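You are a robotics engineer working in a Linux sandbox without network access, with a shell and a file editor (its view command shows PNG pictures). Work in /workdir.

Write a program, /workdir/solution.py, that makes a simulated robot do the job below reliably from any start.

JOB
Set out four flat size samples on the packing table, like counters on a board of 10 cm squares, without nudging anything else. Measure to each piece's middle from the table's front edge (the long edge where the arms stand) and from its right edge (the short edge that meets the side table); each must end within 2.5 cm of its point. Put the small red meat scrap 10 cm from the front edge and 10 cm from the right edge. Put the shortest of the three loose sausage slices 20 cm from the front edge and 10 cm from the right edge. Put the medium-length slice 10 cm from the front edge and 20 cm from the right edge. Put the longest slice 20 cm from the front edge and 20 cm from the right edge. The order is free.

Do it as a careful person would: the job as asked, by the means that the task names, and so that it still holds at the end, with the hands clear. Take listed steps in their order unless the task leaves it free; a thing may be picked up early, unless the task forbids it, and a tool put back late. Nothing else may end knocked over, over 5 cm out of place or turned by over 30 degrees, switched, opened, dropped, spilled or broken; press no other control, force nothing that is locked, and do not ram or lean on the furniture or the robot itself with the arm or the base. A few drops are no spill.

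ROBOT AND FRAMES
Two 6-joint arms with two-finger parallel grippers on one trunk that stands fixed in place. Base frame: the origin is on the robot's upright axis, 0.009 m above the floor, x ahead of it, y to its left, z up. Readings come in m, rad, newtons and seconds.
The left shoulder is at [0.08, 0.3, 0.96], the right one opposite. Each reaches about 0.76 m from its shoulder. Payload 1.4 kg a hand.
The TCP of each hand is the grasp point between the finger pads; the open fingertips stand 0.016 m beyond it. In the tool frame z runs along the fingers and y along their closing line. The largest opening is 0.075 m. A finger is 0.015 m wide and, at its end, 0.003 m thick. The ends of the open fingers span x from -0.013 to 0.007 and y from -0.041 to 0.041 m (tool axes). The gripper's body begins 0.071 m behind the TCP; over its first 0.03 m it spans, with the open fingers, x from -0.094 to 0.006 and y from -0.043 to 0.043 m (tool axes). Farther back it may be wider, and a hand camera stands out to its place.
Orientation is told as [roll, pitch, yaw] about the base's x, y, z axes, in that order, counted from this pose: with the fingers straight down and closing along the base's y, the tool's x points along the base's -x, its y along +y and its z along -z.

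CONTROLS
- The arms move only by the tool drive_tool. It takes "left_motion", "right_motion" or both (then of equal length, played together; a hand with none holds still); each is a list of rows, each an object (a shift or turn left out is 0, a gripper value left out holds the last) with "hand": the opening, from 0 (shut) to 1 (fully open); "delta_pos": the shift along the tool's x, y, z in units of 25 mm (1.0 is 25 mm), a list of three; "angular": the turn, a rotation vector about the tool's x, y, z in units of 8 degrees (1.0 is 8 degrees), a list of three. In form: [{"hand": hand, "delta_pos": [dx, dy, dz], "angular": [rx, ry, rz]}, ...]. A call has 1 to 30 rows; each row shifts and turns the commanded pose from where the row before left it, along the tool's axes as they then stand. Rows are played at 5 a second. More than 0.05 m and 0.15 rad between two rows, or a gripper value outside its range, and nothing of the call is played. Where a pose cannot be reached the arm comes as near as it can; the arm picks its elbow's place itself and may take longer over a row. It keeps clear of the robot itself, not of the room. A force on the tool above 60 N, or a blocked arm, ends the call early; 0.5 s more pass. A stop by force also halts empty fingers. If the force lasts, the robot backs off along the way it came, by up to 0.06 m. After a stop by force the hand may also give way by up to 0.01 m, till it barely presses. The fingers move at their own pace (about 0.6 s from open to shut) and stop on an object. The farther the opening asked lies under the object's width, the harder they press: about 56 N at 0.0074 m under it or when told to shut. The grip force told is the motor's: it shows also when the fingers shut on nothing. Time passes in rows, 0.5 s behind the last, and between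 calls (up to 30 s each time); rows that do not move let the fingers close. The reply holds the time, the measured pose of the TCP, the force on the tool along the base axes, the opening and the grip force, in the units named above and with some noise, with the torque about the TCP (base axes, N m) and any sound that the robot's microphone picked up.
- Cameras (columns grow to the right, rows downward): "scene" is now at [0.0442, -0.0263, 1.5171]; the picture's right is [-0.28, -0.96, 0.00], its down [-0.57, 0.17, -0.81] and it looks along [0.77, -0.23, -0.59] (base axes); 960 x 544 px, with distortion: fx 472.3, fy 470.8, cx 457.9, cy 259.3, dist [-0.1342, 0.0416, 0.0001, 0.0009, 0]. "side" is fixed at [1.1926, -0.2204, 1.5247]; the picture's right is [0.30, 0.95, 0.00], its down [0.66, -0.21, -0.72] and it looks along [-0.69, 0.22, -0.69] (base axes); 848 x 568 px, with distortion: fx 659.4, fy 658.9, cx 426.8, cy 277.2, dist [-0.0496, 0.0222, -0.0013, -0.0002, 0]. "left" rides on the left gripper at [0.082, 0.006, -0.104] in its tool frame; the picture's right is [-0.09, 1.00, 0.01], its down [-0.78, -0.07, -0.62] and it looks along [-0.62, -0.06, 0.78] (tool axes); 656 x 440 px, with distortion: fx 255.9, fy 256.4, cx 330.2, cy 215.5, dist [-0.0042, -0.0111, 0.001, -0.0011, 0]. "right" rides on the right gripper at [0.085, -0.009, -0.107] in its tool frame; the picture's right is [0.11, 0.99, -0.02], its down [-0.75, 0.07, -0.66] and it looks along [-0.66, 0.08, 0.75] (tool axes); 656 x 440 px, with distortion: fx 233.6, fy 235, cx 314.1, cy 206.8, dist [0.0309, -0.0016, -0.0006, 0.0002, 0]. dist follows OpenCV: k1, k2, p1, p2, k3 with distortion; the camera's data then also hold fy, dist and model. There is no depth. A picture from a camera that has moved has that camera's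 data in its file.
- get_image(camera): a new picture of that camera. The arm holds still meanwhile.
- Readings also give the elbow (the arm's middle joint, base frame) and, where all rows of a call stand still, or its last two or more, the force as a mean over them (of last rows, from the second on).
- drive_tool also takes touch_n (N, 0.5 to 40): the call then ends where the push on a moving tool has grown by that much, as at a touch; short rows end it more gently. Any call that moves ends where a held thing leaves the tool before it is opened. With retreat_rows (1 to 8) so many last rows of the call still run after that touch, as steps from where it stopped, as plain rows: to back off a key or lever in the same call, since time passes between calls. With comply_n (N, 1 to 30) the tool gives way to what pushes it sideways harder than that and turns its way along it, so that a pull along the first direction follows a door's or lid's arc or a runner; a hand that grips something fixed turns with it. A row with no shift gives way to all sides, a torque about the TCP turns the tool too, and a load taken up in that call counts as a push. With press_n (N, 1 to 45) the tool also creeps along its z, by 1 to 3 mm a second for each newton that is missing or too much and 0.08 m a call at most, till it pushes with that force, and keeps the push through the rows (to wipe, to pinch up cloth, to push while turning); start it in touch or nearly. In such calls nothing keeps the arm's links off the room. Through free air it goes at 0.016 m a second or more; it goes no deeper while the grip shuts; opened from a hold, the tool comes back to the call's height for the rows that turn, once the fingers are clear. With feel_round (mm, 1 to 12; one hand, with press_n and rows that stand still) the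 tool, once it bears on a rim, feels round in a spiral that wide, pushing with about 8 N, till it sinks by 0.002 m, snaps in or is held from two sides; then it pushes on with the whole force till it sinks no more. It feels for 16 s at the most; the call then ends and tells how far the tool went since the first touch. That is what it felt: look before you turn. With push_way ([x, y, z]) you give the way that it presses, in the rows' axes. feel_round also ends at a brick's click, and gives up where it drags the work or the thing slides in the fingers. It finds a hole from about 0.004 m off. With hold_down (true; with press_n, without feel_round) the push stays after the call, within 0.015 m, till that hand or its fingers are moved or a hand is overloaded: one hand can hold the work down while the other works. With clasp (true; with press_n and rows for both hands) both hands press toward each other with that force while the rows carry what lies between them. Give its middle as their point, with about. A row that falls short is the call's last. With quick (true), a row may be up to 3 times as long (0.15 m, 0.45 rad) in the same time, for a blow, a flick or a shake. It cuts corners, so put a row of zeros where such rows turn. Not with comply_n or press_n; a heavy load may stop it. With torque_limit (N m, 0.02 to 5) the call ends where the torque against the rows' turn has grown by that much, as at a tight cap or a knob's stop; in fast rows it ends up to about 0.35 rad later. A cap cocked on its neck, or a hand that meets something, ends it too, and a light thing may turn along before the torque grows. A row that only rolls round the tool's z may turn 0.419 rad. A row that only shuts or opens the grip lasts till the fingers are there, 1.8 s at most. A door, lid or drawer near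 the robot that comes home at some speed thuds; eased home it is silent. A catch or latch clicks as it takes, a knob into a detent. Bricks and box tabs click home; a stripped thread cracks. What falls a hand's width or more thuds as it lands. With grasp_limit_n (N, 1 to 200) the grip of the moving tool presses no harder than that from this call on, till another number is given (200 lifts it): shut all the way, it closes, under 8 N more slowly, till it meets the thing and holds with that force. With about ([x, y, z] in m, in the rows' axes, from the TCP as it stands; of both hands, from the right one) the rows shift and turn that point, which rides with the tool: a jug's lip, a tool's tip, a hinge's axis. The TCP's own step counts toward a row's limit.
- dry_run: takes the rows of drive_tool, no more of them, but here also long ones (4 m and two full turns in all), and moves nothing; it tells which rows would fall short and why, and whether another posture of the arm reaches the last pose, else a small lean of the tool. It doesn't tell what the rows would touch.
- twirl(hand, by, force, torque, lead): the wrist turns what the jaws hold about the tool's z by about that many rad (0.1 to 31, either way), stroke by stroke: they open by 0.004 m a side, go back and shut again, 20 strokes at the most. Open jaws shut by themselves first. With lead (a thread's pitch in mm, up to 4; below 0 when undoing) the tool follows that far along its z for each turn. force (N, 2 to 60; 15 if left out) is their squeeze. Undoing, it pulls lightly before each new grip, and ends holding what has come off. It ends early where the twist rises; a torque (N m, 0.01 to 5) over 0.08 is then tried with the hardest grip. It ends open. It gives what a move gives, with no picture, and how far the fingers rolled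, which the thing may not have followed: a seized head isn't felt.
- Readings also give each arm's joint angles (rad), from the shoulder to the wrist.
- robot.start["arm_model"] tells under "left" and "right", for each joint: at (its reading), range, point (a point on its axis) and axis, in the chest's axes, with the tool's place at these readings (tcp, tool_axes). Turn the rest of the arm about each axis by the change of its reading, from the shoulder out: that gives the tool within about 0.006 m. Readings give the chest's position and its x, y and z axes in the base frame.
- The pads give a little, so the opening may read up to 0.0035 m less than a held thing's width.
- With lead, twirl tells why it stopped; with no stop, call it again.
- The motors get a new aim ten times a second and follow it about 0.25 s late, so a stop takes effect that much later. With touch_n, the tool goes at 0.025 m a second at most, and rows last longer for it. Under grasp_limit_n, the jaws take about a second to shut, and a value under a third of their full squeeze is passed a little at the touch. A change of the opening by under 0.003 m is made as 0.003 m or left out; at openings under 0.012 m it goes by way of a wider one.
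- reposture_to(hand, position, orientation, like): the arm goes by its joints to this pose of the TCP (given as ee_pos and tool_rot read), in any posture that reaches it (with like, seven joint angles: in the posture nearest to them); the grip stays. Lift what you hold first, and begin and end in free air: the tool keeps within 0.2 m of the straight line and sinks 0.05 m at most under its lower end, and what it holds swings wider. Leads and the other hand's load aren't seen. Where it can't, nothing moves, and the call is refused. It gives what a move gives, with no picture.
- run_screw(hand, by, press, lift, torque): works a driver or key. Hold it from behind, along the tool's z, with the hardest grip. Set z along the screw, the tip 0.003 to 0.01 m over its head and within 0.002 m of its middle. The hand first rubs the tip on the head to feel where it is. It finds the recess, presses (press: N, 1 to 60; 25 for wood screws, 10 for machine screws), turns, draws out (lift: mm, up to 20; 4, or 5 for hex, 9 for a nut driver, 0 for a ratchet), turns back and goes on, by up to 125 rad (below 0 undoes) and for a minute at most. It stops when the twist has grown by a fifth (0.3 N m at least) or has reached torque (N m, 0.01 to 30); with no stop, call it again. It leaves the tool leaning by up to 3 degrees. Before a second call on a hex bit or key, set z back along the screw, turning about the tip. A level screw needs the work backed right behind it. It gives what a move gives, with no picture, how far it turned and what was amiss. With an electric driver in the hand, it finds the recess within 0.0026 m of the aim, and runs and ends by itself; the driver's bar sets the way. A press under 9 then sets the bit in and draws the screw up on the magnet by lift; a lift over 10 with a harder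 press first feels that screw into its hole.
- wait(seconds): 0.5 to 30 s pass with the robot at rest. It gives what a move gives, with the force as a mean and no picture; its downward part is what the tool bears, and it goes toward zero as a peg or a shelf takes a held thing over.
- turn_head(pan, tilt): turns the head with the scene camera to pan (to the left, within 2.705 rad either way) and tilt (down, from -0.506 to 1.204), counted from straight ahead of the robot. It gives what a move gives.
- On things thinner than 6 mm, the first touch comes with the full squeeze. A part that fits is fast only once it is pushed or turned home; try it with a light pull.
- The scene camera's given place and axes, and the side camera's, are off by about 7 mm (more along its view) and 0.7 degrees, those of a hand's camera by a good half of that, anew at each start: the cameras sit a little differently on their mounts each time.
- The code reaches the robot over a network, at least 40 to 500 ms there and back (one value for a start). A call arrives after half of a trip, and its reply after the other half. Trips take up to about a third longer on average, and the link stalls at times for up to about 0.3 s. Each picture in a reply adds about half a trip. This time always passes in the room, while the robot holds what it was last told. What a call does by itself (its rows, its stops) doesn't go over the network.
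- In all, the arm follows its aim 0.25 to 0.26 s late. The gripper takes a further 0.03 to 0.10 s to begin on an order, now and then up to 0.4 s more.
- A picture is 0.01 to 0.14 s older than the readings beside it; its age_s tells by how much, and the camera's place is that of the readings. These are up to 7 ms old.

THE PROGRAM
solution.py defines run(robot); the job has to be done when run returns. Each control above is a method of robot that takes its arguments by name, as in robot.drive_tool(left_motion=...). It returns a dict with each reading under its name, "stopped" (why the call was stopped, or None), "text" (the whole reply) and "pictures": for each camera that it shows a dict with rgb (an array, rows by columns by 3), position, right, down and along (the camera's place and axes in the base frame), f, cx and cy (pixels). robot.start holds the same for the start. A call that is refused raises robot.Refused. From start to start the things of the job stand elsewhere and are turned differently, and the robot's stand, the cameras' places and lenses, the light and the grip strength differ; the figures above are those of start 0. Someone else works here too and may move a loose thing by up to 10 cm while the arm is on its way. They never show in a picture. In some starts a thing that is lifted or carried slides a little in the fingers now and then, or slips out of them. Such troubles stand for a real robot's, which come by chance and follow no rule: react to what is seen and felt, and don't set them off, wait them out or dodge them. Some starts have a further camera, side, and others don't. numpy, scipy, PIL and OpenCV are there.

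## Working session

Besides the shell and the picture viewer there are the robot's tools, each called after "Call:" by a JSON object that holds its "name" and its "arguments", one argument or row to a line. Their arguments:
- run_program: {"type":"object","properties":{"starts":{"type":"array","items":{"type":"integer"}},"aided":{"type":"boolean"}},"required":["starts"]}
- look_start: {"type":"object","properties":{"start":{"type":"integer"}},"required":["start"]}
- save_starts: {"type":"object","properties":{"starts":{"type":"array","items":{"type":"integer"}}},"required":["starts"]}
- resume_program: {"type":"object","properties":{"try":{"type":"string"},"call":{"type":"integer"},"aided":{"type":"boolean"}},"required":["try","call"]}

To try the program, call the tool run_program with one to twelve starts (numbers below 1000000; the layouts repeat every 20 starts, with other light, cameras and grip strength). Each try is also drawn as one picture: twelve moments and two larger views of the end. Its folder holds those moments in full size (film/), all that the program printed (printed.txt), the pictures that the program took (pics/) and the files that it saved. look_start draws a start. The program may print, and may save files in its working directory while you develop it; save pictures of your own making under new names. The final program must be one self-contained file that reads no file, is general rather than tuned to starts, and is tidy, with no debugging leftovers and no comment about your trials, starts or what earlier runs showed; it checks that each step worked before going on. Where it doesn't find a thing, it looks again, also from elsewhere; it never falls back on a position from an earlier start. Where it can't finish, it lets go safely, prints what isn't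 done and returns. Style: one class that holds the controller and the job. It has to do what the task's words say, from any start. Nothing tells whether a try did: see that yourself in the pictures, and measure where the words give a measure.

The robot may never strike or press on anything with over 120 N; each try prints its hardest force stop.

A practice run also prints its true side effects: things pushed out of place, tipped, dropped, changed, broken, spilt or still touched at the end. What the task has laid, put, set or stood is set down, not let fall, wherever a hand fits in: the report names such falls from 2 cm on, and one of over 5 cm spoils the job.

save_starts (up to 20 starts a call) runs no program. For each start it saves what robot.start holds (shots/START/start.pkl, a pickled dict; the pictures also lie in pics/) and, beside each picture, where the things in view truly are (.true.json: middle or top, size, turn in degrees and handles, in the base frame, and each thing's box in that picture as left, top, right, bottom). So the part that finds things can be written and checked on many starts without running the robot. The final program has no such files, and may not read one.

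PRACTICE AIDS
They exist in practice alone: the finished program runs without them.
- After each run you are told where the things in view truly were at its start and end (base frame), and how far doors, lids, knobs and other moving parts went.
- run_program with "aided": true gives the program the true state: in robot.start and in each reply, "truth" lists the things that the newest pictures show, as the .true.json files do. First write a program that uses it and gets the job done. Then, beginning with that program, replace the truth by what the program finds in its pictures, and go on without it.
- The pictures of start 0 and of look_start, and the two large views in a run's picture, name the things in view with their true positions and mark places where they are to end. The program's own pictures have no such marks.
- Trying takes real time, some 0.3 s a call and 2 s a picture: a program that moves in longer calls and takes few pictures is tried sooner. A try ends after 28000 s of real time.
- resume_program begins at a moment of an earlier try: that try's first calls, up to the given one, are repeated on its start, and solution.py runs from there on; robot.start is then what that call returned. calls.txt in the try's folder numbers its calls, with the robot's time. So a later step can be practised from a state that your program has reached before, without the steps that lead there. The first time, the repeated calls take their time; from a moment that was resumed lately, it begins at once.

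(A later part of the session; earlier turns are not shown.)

View /workdir/z.png

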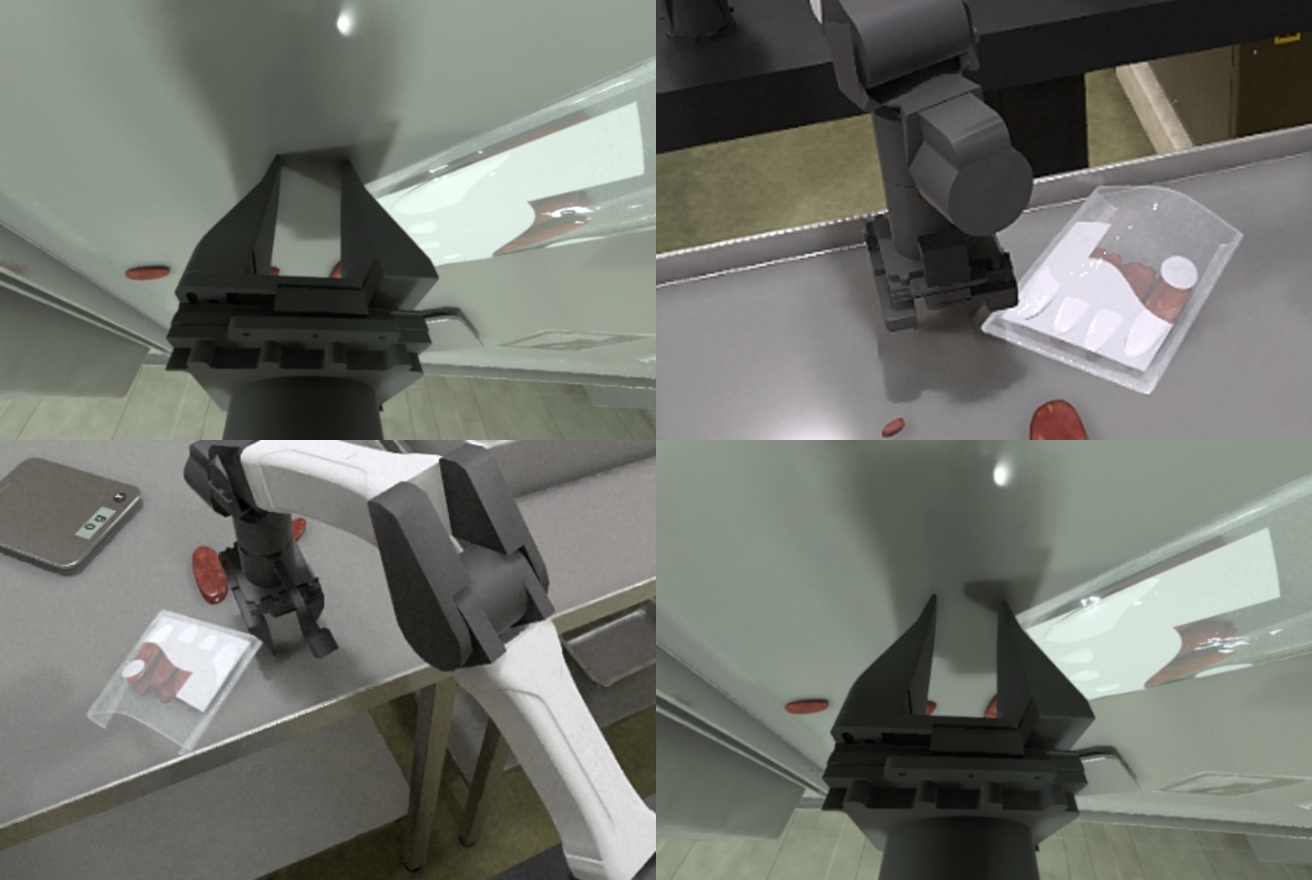

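```bash
cd /workdir; cat > base.py <<'E'
import numpy as np, cv2, pickle
from scipy.spatial.transform import Rotation as Rot
DOWN=np.diag([-1.,1,-1])
np.set_printoptions(precision=4,suppress=True,linewidth=200)
def tool(yaw,tilt,roll=0):
    return Rot.from_euler('z',yaw,degrees=True).as_matrix()@Rot.from_euler('y',-tilt,degrees=True).as_matrix()@Rot.from_euler('x',roll,degrees=True).as_matrix()@DOWN
def rotm(v): return cv2.Rodrigues(np.asarray(v,float))[0]
def rotv(R): return Rot.from_matrix(R).as_rotvec()
class X:
    def __init__(s,robot):
        s.r=robot;s.last=robot.start;s.cmd={h:s.pose(h) for h in('left','right')};s.log=[]
        s.model=robot.start['arm_model'];s.chest=np.array(robot.start['chest position'])
    def pose(s,h):
        return np.array(s.last[h+'_ee_pos']),Rot.from_euler('xyz',s.last[h+'_tool_rot']).as_matrix()@DOWN
    def fk(s,h,q):
        m=s.model[h];R=np.eye(3);t=s.chest.copy();P=[];A=[]
        for at,pt,ax,a in zip(m['at'],np.array(m['point']),np.array(m['axis']),q):
            P.append(R@pt+t);A.append(R@ax)
            r=rotm(ax*(a-at));t=t+R@(pt-r@pt);R=R@r
        p=R@m['tcp']+t;A=np.array(A)
        return p,R@np.array(m['tool_axes']).T,np.vstack([np.cross(A,p-np.array(P)).T,A.T])
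    def ik(s,h,p,R):
        rng=np.array(s.model[h]['range']);lo=rng[:,0]+0.06;hi=rng[:,1]-0.06;lo[3]=0.55;lo[2]=hi[2]=0
        q=np.array([0,0.6,0,1.3,0.9,1.57,0])
        for i in range(25):
            pp,RR,J=s.fk(h,q);e=np.r_[p-pp,rotv(R@RR.T)]
            if np.abs(e).max()<5e-4: return q
            d=np.linalg.solve(J.T@J+1e-5*np.eye(7),J.T@e)
            q=np.clip(q+d*min(1,0.5/np.abs(d).max()),lo,hi)
        return None
    def rows(s,h,p,R,step=0.03,hand=None,n=None):
        p0,R0=s.cmd[h];p=np.array(p,float)
        rv=Rot.from_matrix(R0.T@R).as_rotvec()
        n=n or max(1,int(np.ceil(max(np.linalg.norm(p-p0)/step,np.linalg.norm(rv)/0.12))))
        out=[];Rc=R0
        for i in range(n):
            row={'delta_pos':(Rc.T@(p-p0)/n/0.025).tolist(),'angular':(np.degrees(rv/n)/8).tolist()}
            if hand is not None: row['hand']=hand
            out.append(row);Rc=Rc@Rot.from_rotvec(rv/n).as_matrix()
        return out
    def go(s,h,p,R=None,step=0.03,hand=None,n=None,tag='',**kw):
        R=s.cmd[h][1] if R is None else R
        rows=s.rows(h,p,R,step,hand,n)
        s.last=s.r.drive_tool(**{h+'_motion':rows},**kw);s.cmd[h]=(np.array(p,float),R)
        s.show(h,tag)
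        if 'out of reach' in s.last['text'] or s.last['stopped']:
            print([l for l in s.last['text'].split('\n') if 'reach' in l]);pp,RR=s.pose(h);s.cmd[h]=(pp+[0,0,0.012],RR)
        return s.last
    def show(s,h,tag=''):
        p,R=s.pose(h);L=s.last
        print(tag,'t%.1f'%L['t'],'cmd',s.cmd[h][0],'err',((p-s.cmd[h][0])*1000).round(1),'rot',np.degrees(Rot.from_matrix(R@s.cmd[h][1].T).as_rotvec()).round(1),'F',L[h+'_ft_force'],'w',L[h+'_width'],L[h+'_finger_force'],L['stopped'] or '')
    def pic(s,cam,name):
        r=s.r.get_image(camera=cam)
        r=dict(r);r['last']={k:v for k,v in s.last.items() if k!='pictures'}
        pickle.dump(r,open(name+'.pkl','wb'))
        return r
    def park(s,h):
        sg=1 if h=='left' else -1
        p,R=s.cmd[h]
        if p[2]<0.98: s.go(h,[p[0],p[1],0.99])
        s.go(h,[0.22,sg*0.5,1.02],tool(sg*30,10),step=0.04,hand=1)
    def truth(s,r):
        T=r['truth'];T=T['things'] if isinstance(T,dict) else T
        sl=[t for t in T if t['name'].startswith('loose')]
        sl.sort(key=lambda t:np.linalg.norm(np.array(t['corners'])[:,None]-np.array(t['corners'])[None],axis=2).max())
        return [t for t in T if 'scrap' in t['name']]+sl
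E
cat base.py > solution.py; cat >> solution.py <<'E'
def run(robot):
    x=X(robot)
    x.park('left');x.park('right')
    robot.turn_head(pan=0,tilt=0.9)
    r=x.pic('scene','s0')
    T=x.truth(r);c=np.mean([t['centre'] for t in T[-3:]],0)+[-0.1,-0.03,0]
    robot.turn_head(pan=float(np.arctan2(c[1],c[0])),tilt=float(np.arctan2(0.65,np.hypot(c[0],c[1])-0.03)))
    r=x.pic('scene','s1');T=x.truth(r)
    h='left' if c[1]>0 else 'right';by=0.3 if h=='left' else -0.3
    for k,t in enumerate(T):
        p=np.array(t['centre'])+[-0.03,0,0.085]
        az=np.degrees(np.arctan2(p[1]-by,p[0]-0.06))
        for tilt in range(0,46,3):
            if x.ik(h,p,tool(az,tilt)) is not None: break
        else: print('no reach');continue
        print('piece',k,'tilt',tilt,'az',az)
        if k==0: x.go(h,[0.4,p[1],1.0],tool(az,20))
        x.go(h,p,tool(az,tilt),hand=0.7);x.pic(h,'h%d'%k)
    x.go(h,[0.4,c[1],1.02],tool(0,20));x.pic(h,'h4')
    x.go(h,[0.4,c[1],1.02],tool(0,20),hand=0.3,n=3);x.pic(h,'h5')
E
```

```text
(no output)
```

Call:
{"name": "run_program", "arguments": {
  "starts": [0,3,12,14],
  "aided": true
}}

```text
start 0: the program ran to its end; ended at 21 s after 19 calls; force stops 0; side effects: none; picture: runs/003_start0/film.png
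truly, at the start (base frame, m): sausage scrap middle [0.599, -0.213, 0.844], turned 113.0 degrees; packing table top [0.822, 0.59, 0.841], turned -90.0 degrees; loose sausage slice middle [0.675, -0.329, 0.844]; loose sausage slice middle [0.677, -0.219, 0.845]; loose sausage slice middle [0.656, -0.109, 0.846]; slice of the part-filled pouch middle [0.497, -0.069, 0.853]; slice of the part-filled pouch middle [0.504, -0.061, 0.846]; slice of the part-filled pouch middle [0.523, -0.054, 0.853]; part-filled pouch middle [0.516, -0.026, 0.853]; slice of the part-filled pouch middle [0.525, -0.035, 0.846]; slice of the part-filled pouch middle [0.542, -0.032, 0.853]; slice of the part-filled pouch middle [0.548, -0.012, 0.846]; slice of the part-filled pouch middle [0.56, -0.009, 0.853]; top pouch of the fan middle [0.596, 0.494, 0.844]; lower pouch of the fan middle [0.599, 0.491, 0.842]; lower pouch of the fan middle [0.612, 0.476, 0.843]
truly, at the end (base frame, m): sausage scrap middle [0.599, -0.213, 0.844], turned 113.0 degrees; packing table top [0.822, 0.59, 0.841], turned -90.0 degrees; loose sausage slice middle [0.675, -0.329, 0.844]; loose sausage slice middle [0.677, -0.219, 0.845]; loose sausage slice middle [0.656, -0.109, 0.846]; slice of the part-filled pouch middle [0.497, -0.069, 0.853]; slice of the part-filled pouch middle [0.504, -0.061, 0.846]; slice of the part-filled pouch middle [0.523, -0.054, 0.853]; part-filled pouch middle [0.516, -0.026, 0.853]; slice of the part-filled pouch middle [0.525, -0.035, 0.846]; slice of the part-filled pouch middle [0.542, -0.032, 0.853]; slice of the part-filled pouch middle [0.548, -0.012, 0.846]; slice of the part-filled pouch middle [0.56, -0.009, 0.853]; top pouch of the fan middle [0.596, 0.494, 0.844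]; lower pouch of the fan middle [0.599, 0.491, 0.842]; lower pouch of the fan middle [0.61, 0.484, 0.843]
truly, parts that move: kitchen scale tare button slides from 0 (shut) to 2 (open) mm: -0 at the start, -0 to -0 on the way, -0 at the end
 t1.8 cmd [0.22 0.5  1.02] err [-0.5 -2.3 -1.2] rot [-0.   0.8  0.4] F [-3.3, -4.5, -3.7] w 0.075 0.0 
 t3.8 cmd [ 0.22 -0.5   1.02] err [-1.6  1.7 -0.4] rot [-0.1  0.6 -0.1] F [-1.6, 3.8, -2.7] w 0.075 0.0 
piece 0 tilt 18 az 9.699457158904966
 t9.8 cmd [ 0.4   -0.213  1.   ] err [-3.6 -1.7  0.3] rot [ 0.4 -0.  -0.2] F [-6.4, -2.6, -4.1] w 0.075 0.0 
 t11.8 cmd [ 0.569 -0.213  0.929] err [ 0.7 -1.2  3.2] rot [-0.3 -0.4 -0.5] F [-10.0, -2.2, -3.8] w 0.053 0.0 
piece 1 tilt 36 az -2.8379803919219797
 t13.5 cmd [ 0.645 -0.329  0.929] err [-0.1  0.3 -2.4] rot [-0.1  0.5  0.2] F [-3.3, 1.1, -0.7] w 0.053 0.0 
piece 2 tilt 36 az 7.85661622348912
 t15.1 cmd [ 0.647 -0.219  0.93 ] err [ 1.8 -2.6  4.9] rot [ 0.2 -0.8 -0.4] F [-11.9, -1.5, -2.9] w 0.053 0.0 
piece 3 tilt 36 az 18.64726677992594
 t16.6 cmd [ 0.626 -0.109  0.931] err [1.8 0.  7.4] rot [ 0.2 -0.4 -0.2] F [-10.8, -3.8, -3.0] w 0.053 0.1 
 t19.3 cmd [ 0.4   -0.249  1.02 ] err [ 2.3  3.3 -1.6] rot [0.1 0.  0.3] F [-1.3, -0.1, -2.2] w 0.053 0.1 
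 t21.2 cmd [ 0.4   -0.249  1.02 ] err [ 2.3  3.1 -1.5] rot [0.2 0.  0.3] F [3.3, 0.5, 1.5] w 0.023 0.1

start 3: the program ran to its end; ended at 22 s after 19 calls; force stops 0; side effects: none; picture: runs/003_start3/film.png
truly, at the start (base frame, m): sausage scrap middle [0.521, -0.437, 0.856], turned -147.0 degrees; packing table top [0.704, 0.557, 0.853], turned -84.0 degrees; loose sausage slice middle [0.667, -0.373, 0.856]; loose sausage slice middle [0.656, -0.264, 0.857]; loose sausage slice middle [0.622, -0.157, 0.858]; top pouch of the fan middle [0.49, 0.435, 0.856]; lower pouch of the fan middle [0.493, 0.432, 0.854]; lower pouch of the fan middle [0.509, 0.419, 0.855]; lower pouch of the fan middle [0.505, 0.427, 0.855]; lower pouch of the fan middle [0.51, 0.418, 0.854]; sealed sausage pack middle [0.636, 0.545, 0.868], turned 19.0 degrees
truly, at the end (base frame, m): sausage scrap middle [0.521, -0.437, 0.856], turned -147.0 degrees; packing table top [0.704, 0.557, 0.853], turned -84.0 degrees; loose sausage slice middle [0.667, -0.373, 0.856]; loose sausage slice middle [0.656, -0.264, 0.857]; loose sausage slice middle [0.622, -0.157, 0.858]; slice of the part-filled pouch middle [0.459, -0.136, 0.865]; slice of the part-filled pouch middle [0.465, -0.128, 0.857]; slice of the part-filled pouch middle [0.484, -0.118, 0.865]; part-filled pouch middle [0.473, -0.091, 0.864]; slice of the part-filled pouch middle [0.483, -0.099, 0.857]; slice of the part-filled pouch middle [0.5, -0.094, 0.865]; slice of the part-filled pouch middle [0.503, -0.074, 0.857]; slice of the part-filled pouch middle [0.515, -0.069, 0.865]; top pouch of the fan middle [0.49, 0.435, 0.856]; lower pouch of the fan middle [0.493, 0.432, 0.854]; lower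 pouch of the fan middle [0.505, 0.427, 0.855]
truly, parts that move: kitchen scale tare button slides from 0 (shut) to 2 (open) mm: -0 at the start, -0 to -0 on the way, -0 at the end
 t1.9 cmd [0.22 0.5  1.02] err [-4.1 -4.2 -1.6] rot [-0.   0.8  0.4] F [-2.0, -2.9, -3.0] w 0.0751 0.0 
 t3.6 cmd [ 0.22 -0.5   1.02] err [ 1.5 -0.3 -0.6] rot [-0.   0.7  0.5] F [1.0, -2.8, 3.4] w 0.0751 0.1 
piece 0 tilt 6 az -17.633661492815
 t9.3 cmd [ 0.4   -0.437  1.   ] err [-3.5 -0.1  3.8] rot [ 0.4 -0.1  0.2] F [-6.3, 1.0, -4.0] w 0.0751 0.0 
 t11.0 cmd [ 0.491 -0.437  0.941] err [10.3 -2.8  5.4] rot [-0.5 -2.7  0.3] F [-10.1, 2.8, -3.5] w 0.053 0.0 
piece 1 tilt 36 az -7.210550611782521
 t13.3 cmd [ 0.637 -0.373  0.941] err [-0.4  1.9  3.7] rot [ 0.3 -0.  -0.1] F [-3.4, 0.1, 0.4] w 0.053 0.2 
piece 2 tilt 33 az 3.639352144915239
 t15.2 cmd [ 0.626 -0.264  0.942] err [-0.3  0.8 -6. ] rot [ 0.2  0.6 -0.2] F [7.6, 1.1, 1.0] w 0.053 0.1 
piece 3 tilt 27 az 15.045311819012962
 t17.1 cmd [ 0.592 -0.157  0.943] err [ 1.3 -3.3  5.7] rot [ 0.3 -1.  -0.1] F [-3.7, -0.6, -0.6] w 0.053 0.1 
 t20.0 cmd [ 0.4    -0.2947  1.02  ] err [ 4.1  3.  -2.3] rot [ 0.  -0.2  0. ] F [5.0, 1.4, 2.6] w 0.053 0.1 
 t21.8 cmd [ 0.4    -0.2947  1.02  ] err [ 2.6  2.8 -3.2] rot [0. 0. 0.] F [3.7, 0.2, 2.3] w 0.0231 0.0

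start 12: the program ran to its end; ended at 24 s after 20 calls; force stops 0; side effects: none; picture: runs/003_start12/film.png
truly, at the start (base frame, m): sausage scrap middle [0.366, 0.126, 0.852], turned -8.0 degrees; packing table top [0.64, 1.131, 0.849], turned -83.0 degrees; loose sausage slice middle [0.609, 0.201, 0.852]; loose sausage slice middle [0.597, 0.31, 0.853]; loose sausage slice middle [0.563, 0.417, 0.854]; slice of the part-filled pouch middle [0.399, 0.437, 0.861]; slice of the part-filled pouch middle [0.424, 0.455, 0.861]; part-filled pouch middle [0.413, 0.482, 0.86]; slice of the part-filled pouch middle [0.423, 0.474, 0.853]; slice of the part-filled pouch middle [0.44, 0.479, 0.861]; slice of the part-filled pouch middle [0.443, 0.5, 0.853]; slice of the part-filled pouch middle [0.455, 0.504, 0.861]; steel tray middle [0.623, -0.603, 0.869], turned -79.0 degrees
truly, at the end (base frame, m): sausage scrap middle [0.366, 0.126, 0.852], turned -8.0 degrees; packing table top [0.64, 1.131, 0.849], turned -83.0 degrees; loose sausage slice middle [0.609, 0.201, 0.852]; loose sausage slice middle [0.597, 0.31, 0.853]; loose sausage slice middle [0.563, 0.417, 0.854]; slice of the part-filled pouch middle [0.399, 0.437, 0.861]; slice of the part-filled pouch middle [0.424, 0.455, 0.861]; slice of the part-filled pouch middle [0.423, 0.474, 0.853]; part-filled pouch middle [0.413, 0.482, 0.86]; slice of the part-filled pouch middle [0.44, 0.479, 0.861]; slice of the part-filled pouch middle [0.443, 0.5, 0.853]; slice of the part-filled pouch middle [0.455, 0.504, 0.861]; steel tray middle [0.623, -0.603, 0.869], turned -79.0 degrees
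truly, parts that move: kitchen scale tare button slides from 0 (shut) to 2 (open) mm: -0 at the start, -0 to -0 on the way, -0 at the end
 t1.7 cmd [0.22 0.5  1.02] err [-0.5 -1.7 -2.1] rot [0.1 0.6 0.1] F [1.3, 0.9, 1.9] w 0.075 0.1 
 t3.1 cmd [ 0.3061 -0.3019  0.99  ] err [-2.4 -0.2 -4.6] rot [-0.   0.9  0.1] F [-0.2, -0.5, -3.0] w 0.075 0.1 
 t5.0 cmd [ 0.22 -0.5   1.02] err [-2.4  1.3 -0.3] rot [0.1 0.3 0.1] F [0.3, 0.2, -0.2] w 0.075 0.0 
piece 0 tilt 0 az -32.22875743509856
 t12.2 cmd [0.4   0.126 1.   ] err [-2.6  2.3  0.4] rot [0.  0.5 0.5] F [-6.2, 2.8, -4.7] w 0.075 0.0 
 t13.5 cmd [0.336 0.126 0.937] err [ 2.5 -1.2  1.7] rot [-0.7 -1.  -0.4] F [-3.7, 3.4, 0.1] w 0.0531 0.1 
piece 1 tilt 24 az -10.79951586973146
 t16.5 cmd [0.579 0.201 0.937] err [-0.7  0.1  3.8] rot [ 0.3 -0.2 -0.4] F [-12.8, 2.3, -4.1] w 0.0531 0.0 
piece 2 tilt 18 az 1.1299477574808723
 t18.3 cmd [0.567 0.31  0.938] err [ 0.4 -0.2  4. ] rot [ 0.2 -0.5 -0. ] F [-13.7, -1.0, -4.3] w 0.0531 0.0 
piece 3 tilt 15 az 13.89364600348048
 t20.0 cmd [0.533 0.417 0.939] err [-1.5 -0.5 -7. ] rot [-0.   0.8  0. ] F [3.0, 0.6, -0.7] w 0.0531 0.0 
 t22.4 cmd [0.4    0.2793 1.02  ] err [ 3.1 -2.2 -0.5] rot [-0.3 -0.4 -0.2] F [5.5, 0.3, 4.0] w 0.0531 0.1 
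 t24.1 cmd [0.4    0.2793 1.02  ] err [ 2.8 -2.5 -0.8] rot [-0.2 -0.3 -0.3] F [4.3, 0.7, 2.0] w 0.0231 0.2

start 14: the program ran to its end; ended at 22 s after 20 calls; force stops 0; side effects: none; picture: runs/003_start14/film.png
truly, at the start (base frame, m): sausage scrap middle [0.554, 0.258, 0.851], turned -24.0 degrees; loose sausage slice middle [0.668, 0.125, 0.852]; loose sausage slice middle [0.658, 0.234, 0.853]; loose sausage slice middle [0.627, 0.342, 0.853]; slice of the part-filled pouch middle [0.464, 0.366, 0.86]; slice of the part-filled pouch middle [0.471, 0.374, 0.853]; part-filled pouch middle [0.479, 0.411, 0.86]; slice of the part-filled pouch middle [0.489, 0.384, 0.861]; slice of the part-filled pouch middle [0.489, 0.402, 0.853]; slice of the part-filled pouch middle [0.506, 0.407, 0.861]; slice of the part-filled pouch middle [0.51, 0.427, 0.853]; slice of the part-filled pouch middle [0.521, 0.432, 0.86]
truly, at the end (base frame, m): sausage scrap middle [0.554, 0.258, 0.851], turned -24.0 degrees; packing table top [0.723, 1.054, 0.849], turned -85.0 degrees; loose sausage slice middle [0.668, 0.125, 0.852]; loose sausage slice middle [0.658, 0.234, 0.853]; loose sausage slice middle [0.627, 0.342, 0.853]; slice of the part-filled pouch middle [0.464, 0.366, 0.86]; slice of the part-filled pouch middle [0.471, 0.374, 0.853]; slice of the part-filled pouch middle [0.489, 0.384, 0.861]; part-filled pouch middle [0.479, 0.411, 0.86]; slice of the part-filled pouch middle [0.489, 0.402, 0.853]; slice of the part-filled pouch middle [0.506, 0.407, 0.861]; slice of the part-filled pouch middle [0.51, 0.427, 0.853]; slice of the part-filled pouch middle [0.521, 0.432, 0.86]
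truly, parts that move: kitchen scale tare button slides from 0 (shut) to 2 (open) mm: -0 at the start, -0 to -0 on the way, -0 at the end
 t1.6 cmd [0.22 0.5  1.02] err [-3.5 -3.7 -0.3] rot [-0.   0.5  0.2] F [-1.5, -2.3, -1.6] w 0.0749 0.0 
 t3.1 cmd [ 0.3979 -0.302   0.99  ] err [-0.5 -0.9 -2. ] rot [ 0.   0.5 -0.2] F [-6.0, 0.2, -3.3] w 0.0749 0.1 
 t5.1 cmd [ 0.22 -0.5   1.02] err [ 1.8  0.  -2.1] rot [ 0.2  0.6 -0.1] F [3.9, -3.5, 3.2] w 0.0749 0.1 
piece 0 tilt 9 az -5.172160825096545
 t10.8 cmd [0.4   0.258 1.   ] err [-4.9 -0.8 -1.1] rot [-0.3  0.5  0.1] F [-5.2, 0.9, -2.0] w 0.0749 0.0 
 t12.4 cmd [0.524 0.258 0.936] err [-4.9 -3.8  3.7] rot [ 0.1 -0.3  0.3] F [-3.6, -0.5, -1.0] w 0.053 0.0 
piece 1 tilt 39 az -16.84464161771618
 t14.4 cmd [0.638 0.125 0.937] err [-3.1 -1.1  0. ] rot [-0.3  0.7  0.2] F [-15.6, 4.0, -3.9] w 0.053 0.0 
piece 2 tilt 33 az -6.627885401323447
 t16.0 cmd [0.628 0.234 0.938] err [-0.9 -2.4 -7.8] rot [ 0.1  0.8 -0.1] F [-6.5, 0.3, -3.7] w 0.053 0.1 
piece 3 tilt 24 az 4.4721300642844115
 t17.5 cmd [0.597 0.342 0.938] err [ 1.  -0.3  2.8] rot [ 0.1 -0.8 -0. ] F [-0.1, -0.5, -0.1] w 0.053 0.1 
 t20.0 cmd [0.4    0.2037 1.02  ] err [ 3.4 -2.3 -1.2] rot [-0.4 -0.3 -0.3] F [4.2, -1.6, 1.3] w 0.053 0.0 
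 t21.6 cmd [0.4    0.2037 1.02  ] err [ 2.7 -1.8 -1.3] rot [-0.3 -0.1 -0.1] F [2.1, 0.0, 0.1] w 0.0229 0.1
```

```bash
cd /workdir; cat > z.py <<'E'
import cv2,numpy as np,pickle
def L(s,n):
    r=pickle.load(open(f'runs/003_start{s}/{n}.pkl','rb'));return list(r['pictures'].values())[0]['rgb'][...,::-1]
rows=[np.hstack([cv2.resize(L(s,n),(492,330),interpolation=cv2.INTER_AREA) for n in ['h0','h1','h3','h4']]) for s in (0,3,12,14)]
cv2.imwrite('z.png',np.vstack(rows))
r=pickle.load(open(f'runs/003_start0/h1.pkl','rb'));print(r['taken'],r['text'],type(r['truth']))
E
python3 z.py
```

```text
 taken <class 'list'>
```

View /workdir/z.png

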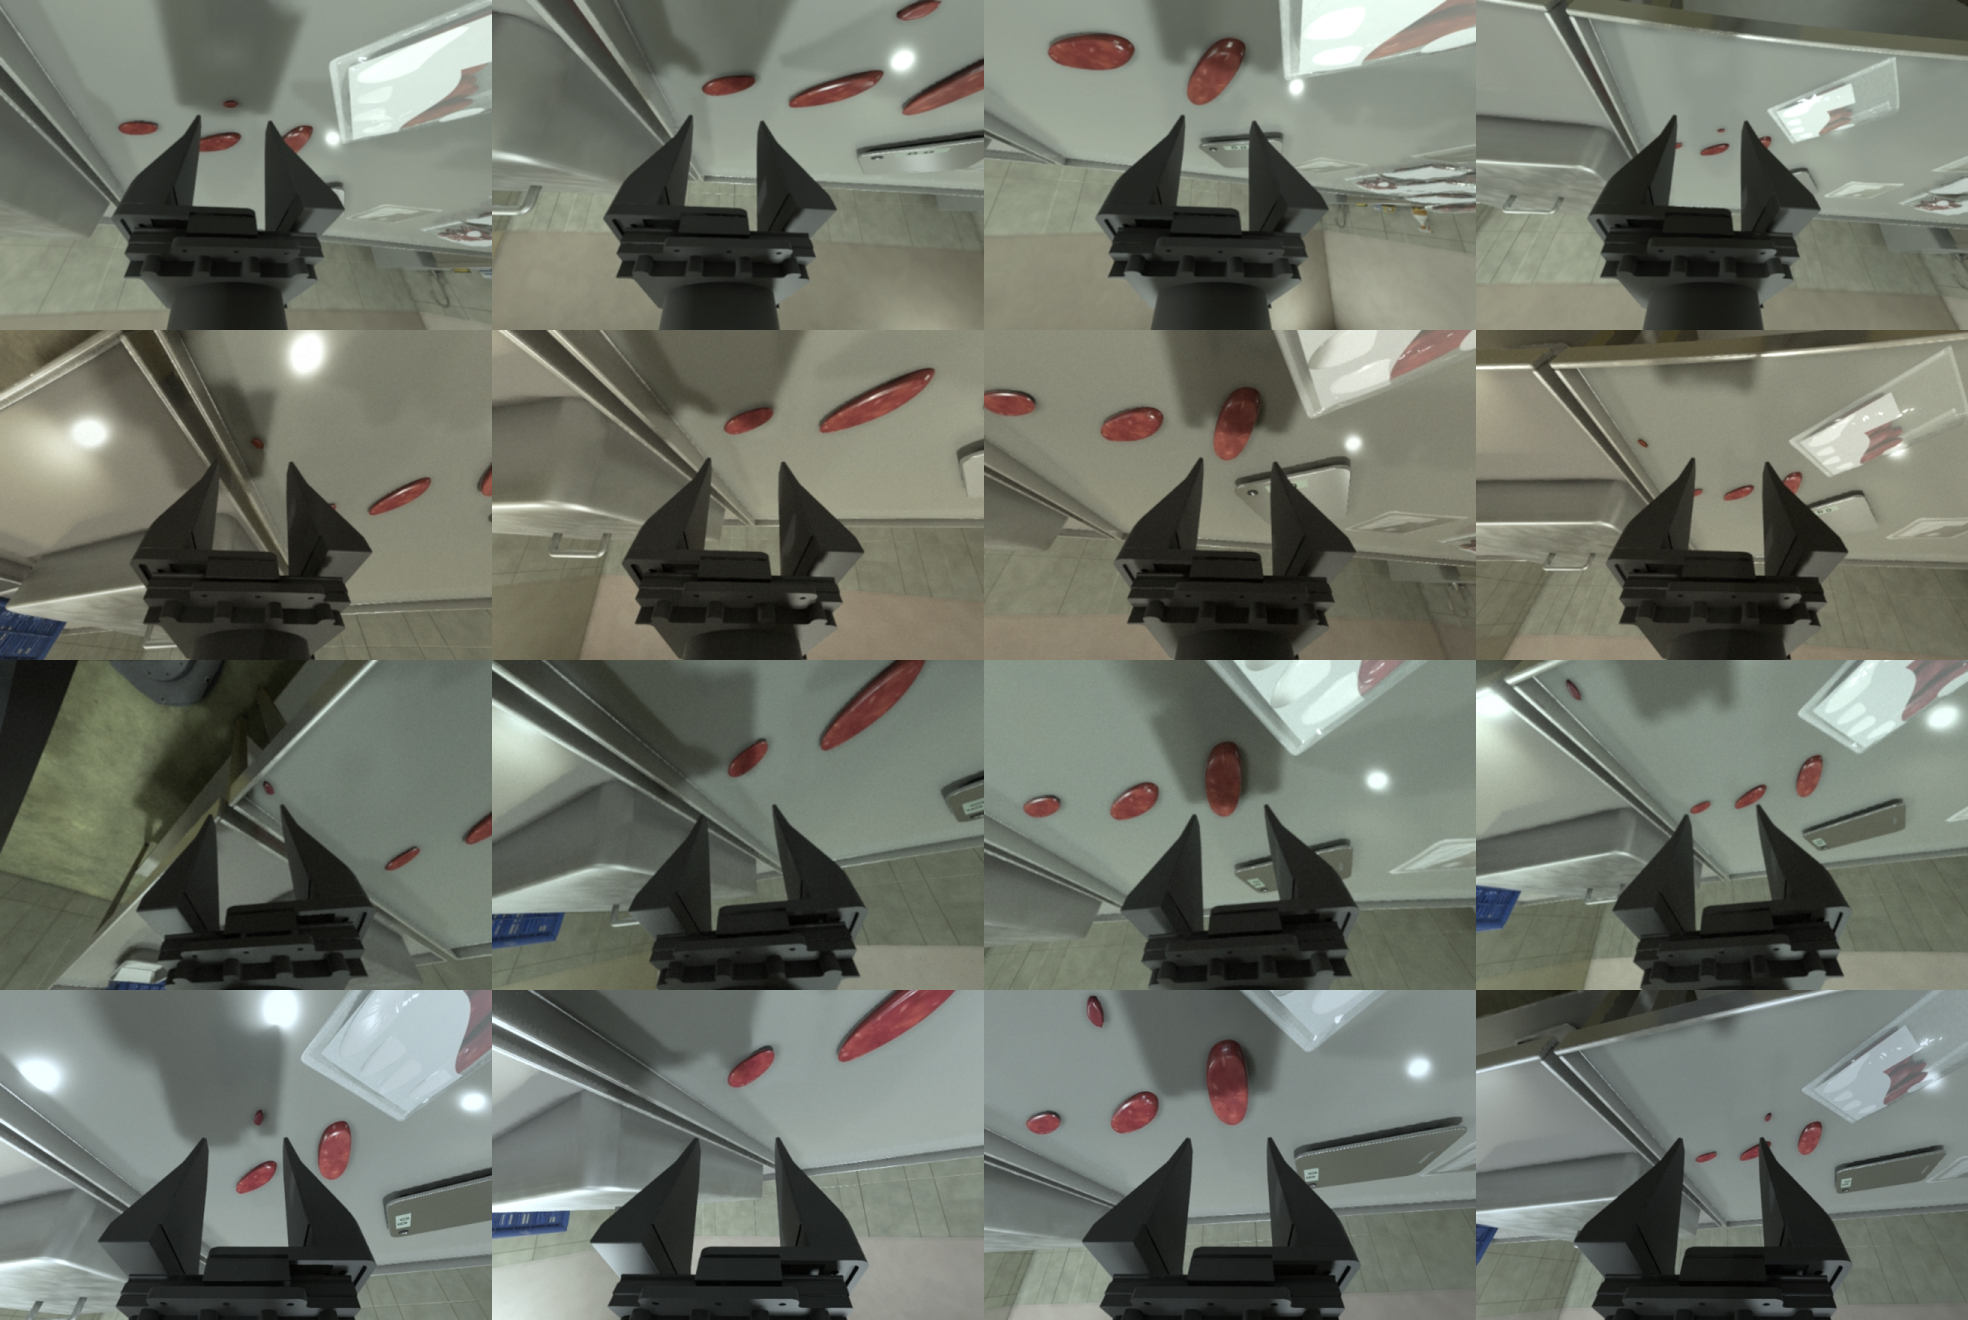

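```bash
cd /workdir; cat > an1.py <<'E'
import cv2,numpy as np,pickle
from base import *
from scipy.optimize import least_squares
YAW={0:-0.4,3:6.4,12:6.7,14:5.4}
def K(p): return np.array([[p['f'],0,p['cx']],[0,p.get('fy',p['f']),p['cy']],[0,0,1]])
def camR(p): return np.array([p['right'],p['down'],p['along']]).T
def rays(p,px):
    n=cv2.undistortPointsIter(np.asarray(px,float).reshape(-1,1,2),K(p),np.array(p['dist']),None,None,(3,30,1e-7)).reshape(-1,2)
    d=np.c_[n,np.ones(len(n))]@camR(p).T
    return d/np.linalg.norm(d,axis=1,keepdims=True)
def manhattan(p,yaw):
    g=cv2.cvtColor(p['rgb'],cv2.COLOR_RGB2GRAY)
    g2=cv2.createCLAHE(3,(4,4)).apply(cv2.GaussianBlur(g,(0,0),0.8))
    L=cv2.createLineSegmentDetector().detect(g2)[0].reshape(-1,4)
    ln=np.hypot(L[:,0]-L[:,2],L[:,1]-L[:,3]);L=L[ln>25];ln=ln[ln>25]
    mid=(L[:,:2]+L[:,2:])/2
    keep=~((np.abs(mid[:,0]-320)<190)&(mid[:,1]>150+np.maximum(0,np.abs(mid[:,0]-320)-70)*1.0))
    L=L[keep];ln=ln[keep]
    a=rays(p,L[:,:2]);b=rays(p,L[:,2:]);n=np.cross(a,b);n/=np.linalg.norm(n,axis=1,keepdims=True)
    A=rotm([0,0,np.radians(yaw)])
    g=np.radians(np.arange(-9,9.1,1));G=np.array(np.meshgrid(g,g,g)).reshape(3,-1).T
    Rs=Rot.from_rotvec(G).as_matrix()
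    E=np.abs(np.einsum('gij,nj->gni',A.T@Rs,n)).min(2)
    sc=(np.exp(-(E/0.015)**2/2)*ln).sum(1)
    v=G[sc.argmax()]
    f=lambda v:np.abs(n@(A.T@rotm(v)).T).min(1)*np.sqrt(ln/50)
    v=least_squares(f,v,loss='cauchy',f_scale=0.006).x
    return v,(f(v)<0.012).sum(),len(ln)
def blobs(p):
    im=p['rgb'].astype(float)+5
    red=np.log(im[...,0]/im[...,1]);red-=np.median(red)
    m=(red>0.35).astype(np.uint8)
    n,lab,st,ce=cv2.connectedComponentsWithStats(m)
    return [np.argwhere(lab==i)[:,::-1] for i in range(1,n) if st[i,4]>15]
if __name__=='__main__':
  for s in YAW:
    T=X.truth(None,pickle.load(open(f'runs/003_start{s}/s1.pkl','rb')))
    for nme in ['s0','s1','h0','h1','h2','h3','h4','h5']:
        r=pickle.load(open(f'runs/003_start{s}/{nme}.pkl','rb'));h,p=list(r['pictures'].items())[0]
        v,k,n=manhattan(p,YAW[s]);Rv=rotm(v)
        pos=np.array(p['position']);A=[];B=[]
        for b in blobs(p):
            d=rays(p,b)@Rv.T
            if (d[:,2]>-0.05).any() or b.min()<2 or b[:,0].max()>p['rgb'].shape[1]-3: continue
            w=1/np.abs(d[:,2])**3
            q=d*((T[1]['centre'][2]-pos[2])/d[:,2])[:,None];c=(q*w[:,None]).sum(0)/w.sum()
            e=[np.linalg.norm(pos+c-t['centre']) for t in T]
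            if min(e)<0.04:
                dd=c/np.linalg.norm(c);P=np.eye(3)-np.outer(dd,dd);A.append(P);B.append(P@(T[int(np.argmin(e))]['centre']-pos))
        dp=np.linalg.lstsq(np.vstack(A),np.hstack(B),rcond=None)[0] if len(A)>1 else np.full(3,np.nan)
        if h!='scene':
            tcp=np.array(r['last'][h+'_ee_pos']);dt=pos+dp+Rv@(tcp-pos)-tcp;Rt=Rot.from_euler('xyz',r['last'][h+'_tool_rot']).as_matrix()@DOWN
            print(s,nme,'rot',np.degrees(v).round(1),'in tool',np.degrees(Rt.T@v).round(1),k,n,'cam',(dp*1000).round(0),len(A),'tcp',(dt*1000).round(0))
        else: print(s,nme,'rot',np.degrees(v).round(1),k,n,'cam',(dp*1000).round(0),len(A))
E
python3 an1.py
```

```text
0 s0 rot [-0.4  0.5  0.2] 94 213 cam [-3. -4. -5.] 4
0 s1 rot [-0.4  0.6  0.1] 120 224 cam [-4. -0. -6.] 4
0 h0 rot [-1.   3.5 -0.7] in tool [0.6 3.6 0.5] 25 69 cam [16.  0. -5.] 4 tcp [ 11.  -2. -12.]
0 h1 rot [ 0.2  4.4 -1.7] in tool [1.  4.4 1.4] 25 77 cam [10.  6.  2.] 2 tcp [ 6.  2. -8.]
0 h2 rot [-0.3  3.6 -1.3] in tool [0.7 3.6 1.1] 21 72 cam [4. 2. 0.] 3 tcp [ 2. -1. -8.]
0 h3 rot [-1.   4.3 -2.8] in tool [1.3 4.4 2.4] 24 80 cam [ 5.  8. -2.] 2 tcp [  4.   1. -12.]
0 h4 rot [-0.9  3.3 -1.3] in tool [1.3 3.3 0.9] 37 89 cam [-57.  -1.  54.] 2 tcp [-61.  -5.  47.]
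0 h5 rot [-0.6  3.1 -1.2] in tool [1.  3.1 0.9] 37 92 cam [24.  6. -5.] 3 tcp [ 20.   3. -11.]
3 s0 rot [0.  0.7 0.3] 124 233 cam [ 1.  4. -4.] 4
3 s1 rot [0.4 0.4 0.3] 153 239 cam [-1.  2. -4.] 3
3 h0 rot [-0.   3.9 -1.1] in tool [1.3 3.7 0.9] 34 57 cam [3. 6. 4.] 2 tcp [-4.  4. -2.]
3 h1 rot [ 0.   4.1 -1.3] in tool [1.2 4.  0.8] 27 55 cam [ 2.  4. -4.] 2 tcp [ -2.   1. -13.]
3 h2 rot [-1.   4.6 -2. ] in tool [1.7 4.7 1.3] 19 55 cam [-1.  4.  2.] 3 tcp [-5. -1. -8.]
3 h3 rot [-2.4  4.  -1.7] in tool [1.9 4.5 0.9] 26 66 cam [-5.  3.  2.] 2 tcp [-9. -3. -7.]
3 h4 rot [-1.2  3.9 -1.3] in tool [1.5 3.9 0.8] 31 80 cam [ 7. -4.  6.] 4 tcp [ 2. -8. -1.]
3 h5 rot [-1.1  3.7 -1.2] in tool [1.5 3.7 0.7] 32 79 cam [4. 6. 1.] 4 tcp [-1.  3. -6.]
12 s0 rot [ 0.   0.3 -0.1] 94 200 cam [ 1.  3. -1.] 3
12 s1 rot [-0.2  0.4 -0.2] 109 190 cam [-0.  5.  1.] 3
12 h0 rot [-2.2 -3.3 -0.4] in tool [ 0.1 -3.9  0.4] 19 50 cam [-5. -3. -8.] 2 tcp [ 0. -8. -2.]
12 h1 rot [-0.5 -3.2 -1.5] in tool [ 0.5 -3.2  1.4] 27 61 cam [nan nan nan] 1 tcp [nan nan nan]
12 h2 rot [-0.4 -3.3 -1.3] in tool [ 0.9 -3.3  1. ] 23 57 cam [ 2.  1. -5.] 2 tcp [ 6. -2.  2.]
12 h3 rot [ 0.2 -2.9 -2.2] in tool [ 1.  -2.9  2. ] 16 48 cam [ 1.  9. -3.] 3 tcp [6. 5. 2.]
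12 h4 rot [-0.6 -3.8 -0.9] in tool [ 0.9 -3.8  0.6] 29 70 cam [-5.  3. -1.] 4 tcp [-0.  1.  7.]
12 h5 rot [-0.6 -3.7 -0.9] in tool [ 0.8 -3.7  0.6] 28 62 cam [-4.  3. -1.] 4 tcp [0. 1. 7.]
14 s0 rot [-0.4  0.8  0.2] 120 249 cam [ 1. -1. -1.] 4
14 s1 rot [-0.6  0.5  0.2] 140 241 cam [-1. -1.  0.] 4
14 h0 rot [ 2.1 -1.9 -4.4] in tool [-1.5 -1.7  4.7] 27 76 cam [ 1. -2. -5.] 3 tcp [ 2. -5. -3.]
14 h1 rot [ 4.1 -2.5 -3.1] in tool [-1.7 -1.2  5.3] 28 58 cam [nan nan nan] 1 tcp [nan nan nan]
14 h2 rot [ 3.6 -1.5 -4.3] in tool [-0.9 -1.   5.6] 32 74 cam [ 6.  2. -1.] 2 tcp [ 5. -4.  0.]
14 h3 rot [ 2.6 -0.1 -6.7] in tool [ 0.5 -0.3  7.1] 22 59 cam [ 9. 11. -0.] 4 tcp [ 8.  0. -0.]
14 h4 rot [ 2.4 -1.7 -4.3] in tool [-0.8 -1.6  4.9] 42 83 cam [12. -2. -7.] 5 tcp [13. -7. -4.]
14 h5 rot [ 2.4 -1.6 -4.3] in tool [-0.7 -1.5  4.9] 43 89 cam [-15.  -4.  12.] 4 tcp [-15.  -9.  14.]
```

Call:
{"name": "save_starts", "arguments": {
  "starts": [20,21,22,23,24,25,26,27,28,29,30,31,32,33,34,35,36,37,38,39]
}}

```text
shots/20: start.pkl, pics/000_scene.true.json, pics/000_right.true.json, pics/000_left.true.json, pics/000_side.true.json
shots/21: start.pkl, pics/000_scene.true.json, pics/000_right.true.json, pics/000_left.true.json, pics/000_side.true.json
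shots/22: start.pkl, pics/000_scene.true.json, pics/000_right.true.json, pics/000_left.true.json, pics/000_side.true.json
shots/23: start.pkl, pics/000_scene.true.json, pics/000_right.true.json, pics/000_left.true.json, pics/000_side.true.json
shots/24: start.pkl, pics/000_scene.true.json, pics/000_right.true.json, pics/000_left.true.json, pics/000_side.true.json
shots/25: start.pkl, pics/000_scene.true.json, pics/000_right.true.json, pics/000_left.true.json, pics/000_side.true.json
shots/26: start.pkl, pics/000_scene.true.json, pics/000_right.true.json, pics/000_left.true.json, pics/000_side.true.json
shots/27: start.pkl, pics/000_scene.true.json, pics/000_right.true.json, pics/000_left.true.json, pics/000_side.true.json
shots/28: start.pkl, pics/000_scene.true.json, pics/000_right.true.json, pics/000_left.true.json, pics/000_side.true.json
shots/29: start.pkl, pics/000_scene.true.json, pics/000_right.true.json, pics/000_left.true.json, pics/000_side.true.json
shots/30: start.pkl, pics/000_scene.true.json, pics/000_right.true.json, pics/000_left.true.json, pics/000_side.true.json
shots/31: start.pkl, pics/000_scene.true.json, pics/000_right.true.json, pics/000_left.true.json, pics/000_side.true.json
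shots/32: start.pkl, pics/000_scene.true.json, pics/000_right.true.json, pics/000_left.true.json, pics/000_side.true.json
shots/33: start.pkl, pics/000_scene.true.json, pics/000_right.true.json, pics/000_left.true.json, pics/000_side.true.json
shots/34: start.pkl, pics/000_scene.true.json, pics/000_right.true.json, pics/000_left.true.json, pics/000_side.true.json
shots/35: start.pkl, pics/000_scene.true.json, pics/000_right.true.json, pics/000_left.true.json, pics/000_side.true.json
shots/36: start.pkl, pics/000_scene.true.json, pics/000_right.true.json, pics/000_left.true.json, pics/000_side.true.json
shots/37: start.pkl, pics/000_scene.true.json, pics/000_right.true.json, pics/000_left.true.json, pics/000_side.true.json
shots/38: start.pkl, pics/000_scene.true.json, pics/000_right.true.json, pics/000_left.true.json, pics/000_side.true.json
shots/39: start.pkl, pics/000_scene.true.json, pics/000_right.true.json, pics/000_left.true.json, pics/000_side.true.json
```

```bash
cd /workdir; cat > an2.py <<'E'
import cv2,numpy as np,pickle,json,glob
from an1 import *
def project(p,P):
    c=(P-p['position'])@camR(p);z=np.maximum(c[...,2],1e-3);x=c[...,0]/z;y=c[...,1]/z
    k1,k2,p1,p2,k3=p['dist'];r=x*x+y*y;g=1+r*(k1+r*(k2+r*k3))
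    return np.stack([p['f']*(x*g+2*p1*x*y+p2*(r+2*x*x))+p['cx'],p['fy']*(y*g+p1*(r+2*y*y)+2*p2*x*y)+p['cy']],-1)
def truth(i):
    T={}
    for c in ['scene','side','right','left']:
        try:t=json.load(open(f'/workdir/shots/{i}/pics/000_{c}.true.json'))
        except FileNotFoundError: continue
        for th in t['things']: T[(th['name'],str(th.get('centre',th.get('top'))))]=th
    T=X.truth(None,{'truth':list(T.values())})
    P=np.array([t['centre'][:2] for t in T[1:]])
    ref=np.array([[0.2765,0.075],[0.2777,0.185],[0.256,0.295]])
    a=ref-ref.mean(0);b=P-P.mean(0)
    th=np.arctan2((a[:,0]*b[:,1]-a[:,1]*b[:,0]).sum(),(a*b).sum())
    R=rotm([0,0,th]);o=np.r_[P.mean(0)-R[:2,:2]@ref.mean(0),T[0]['foot_top_z'][0]]
    return o,R,T
if __name__=='__main__':
    out=[]
    for i,f in [(0,'runs/003_start0/s1.pkl'),(3,'runs/003_start3/s1.pkl'),(12,'runs/003_start12/s1.pkl'),(14,'runs/003_start14/s1.pkl'),(6,0),(9,0),(17,0),(38,0)]:
        p=pickle.load(open(f or f'shots/{i}/start.pkl','rb'))['pictures']['scene']
        o,R,T=truth(i)
        u,v=np.meshgrid(np.arange(0.42,-0.06,-0.001),np.arange(0.42,-0.07,-0.001),indexing='ij')
        m=project(p,o+np.stack([u,v,0*u+0.025],-1)@R.T).astype(np.float32)
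        im=cv2.remap(p['rgb'],m,None,cv2.INTER_CUBIC)[...,::-1].copy()
        im[420,::8]=(0,255,0);im[::8,420]=(0,255,0);out.append(im)
    cv2.imwrite('z.png',np.vstack([np.hstack(out[:4]),np.hstack(out[4:])]))
E
python3 an2.py; ls shots/2[0-9]/pics/*side.png shots/3[0-9]/pics/*side.png | wc -l
```

```text
20
```

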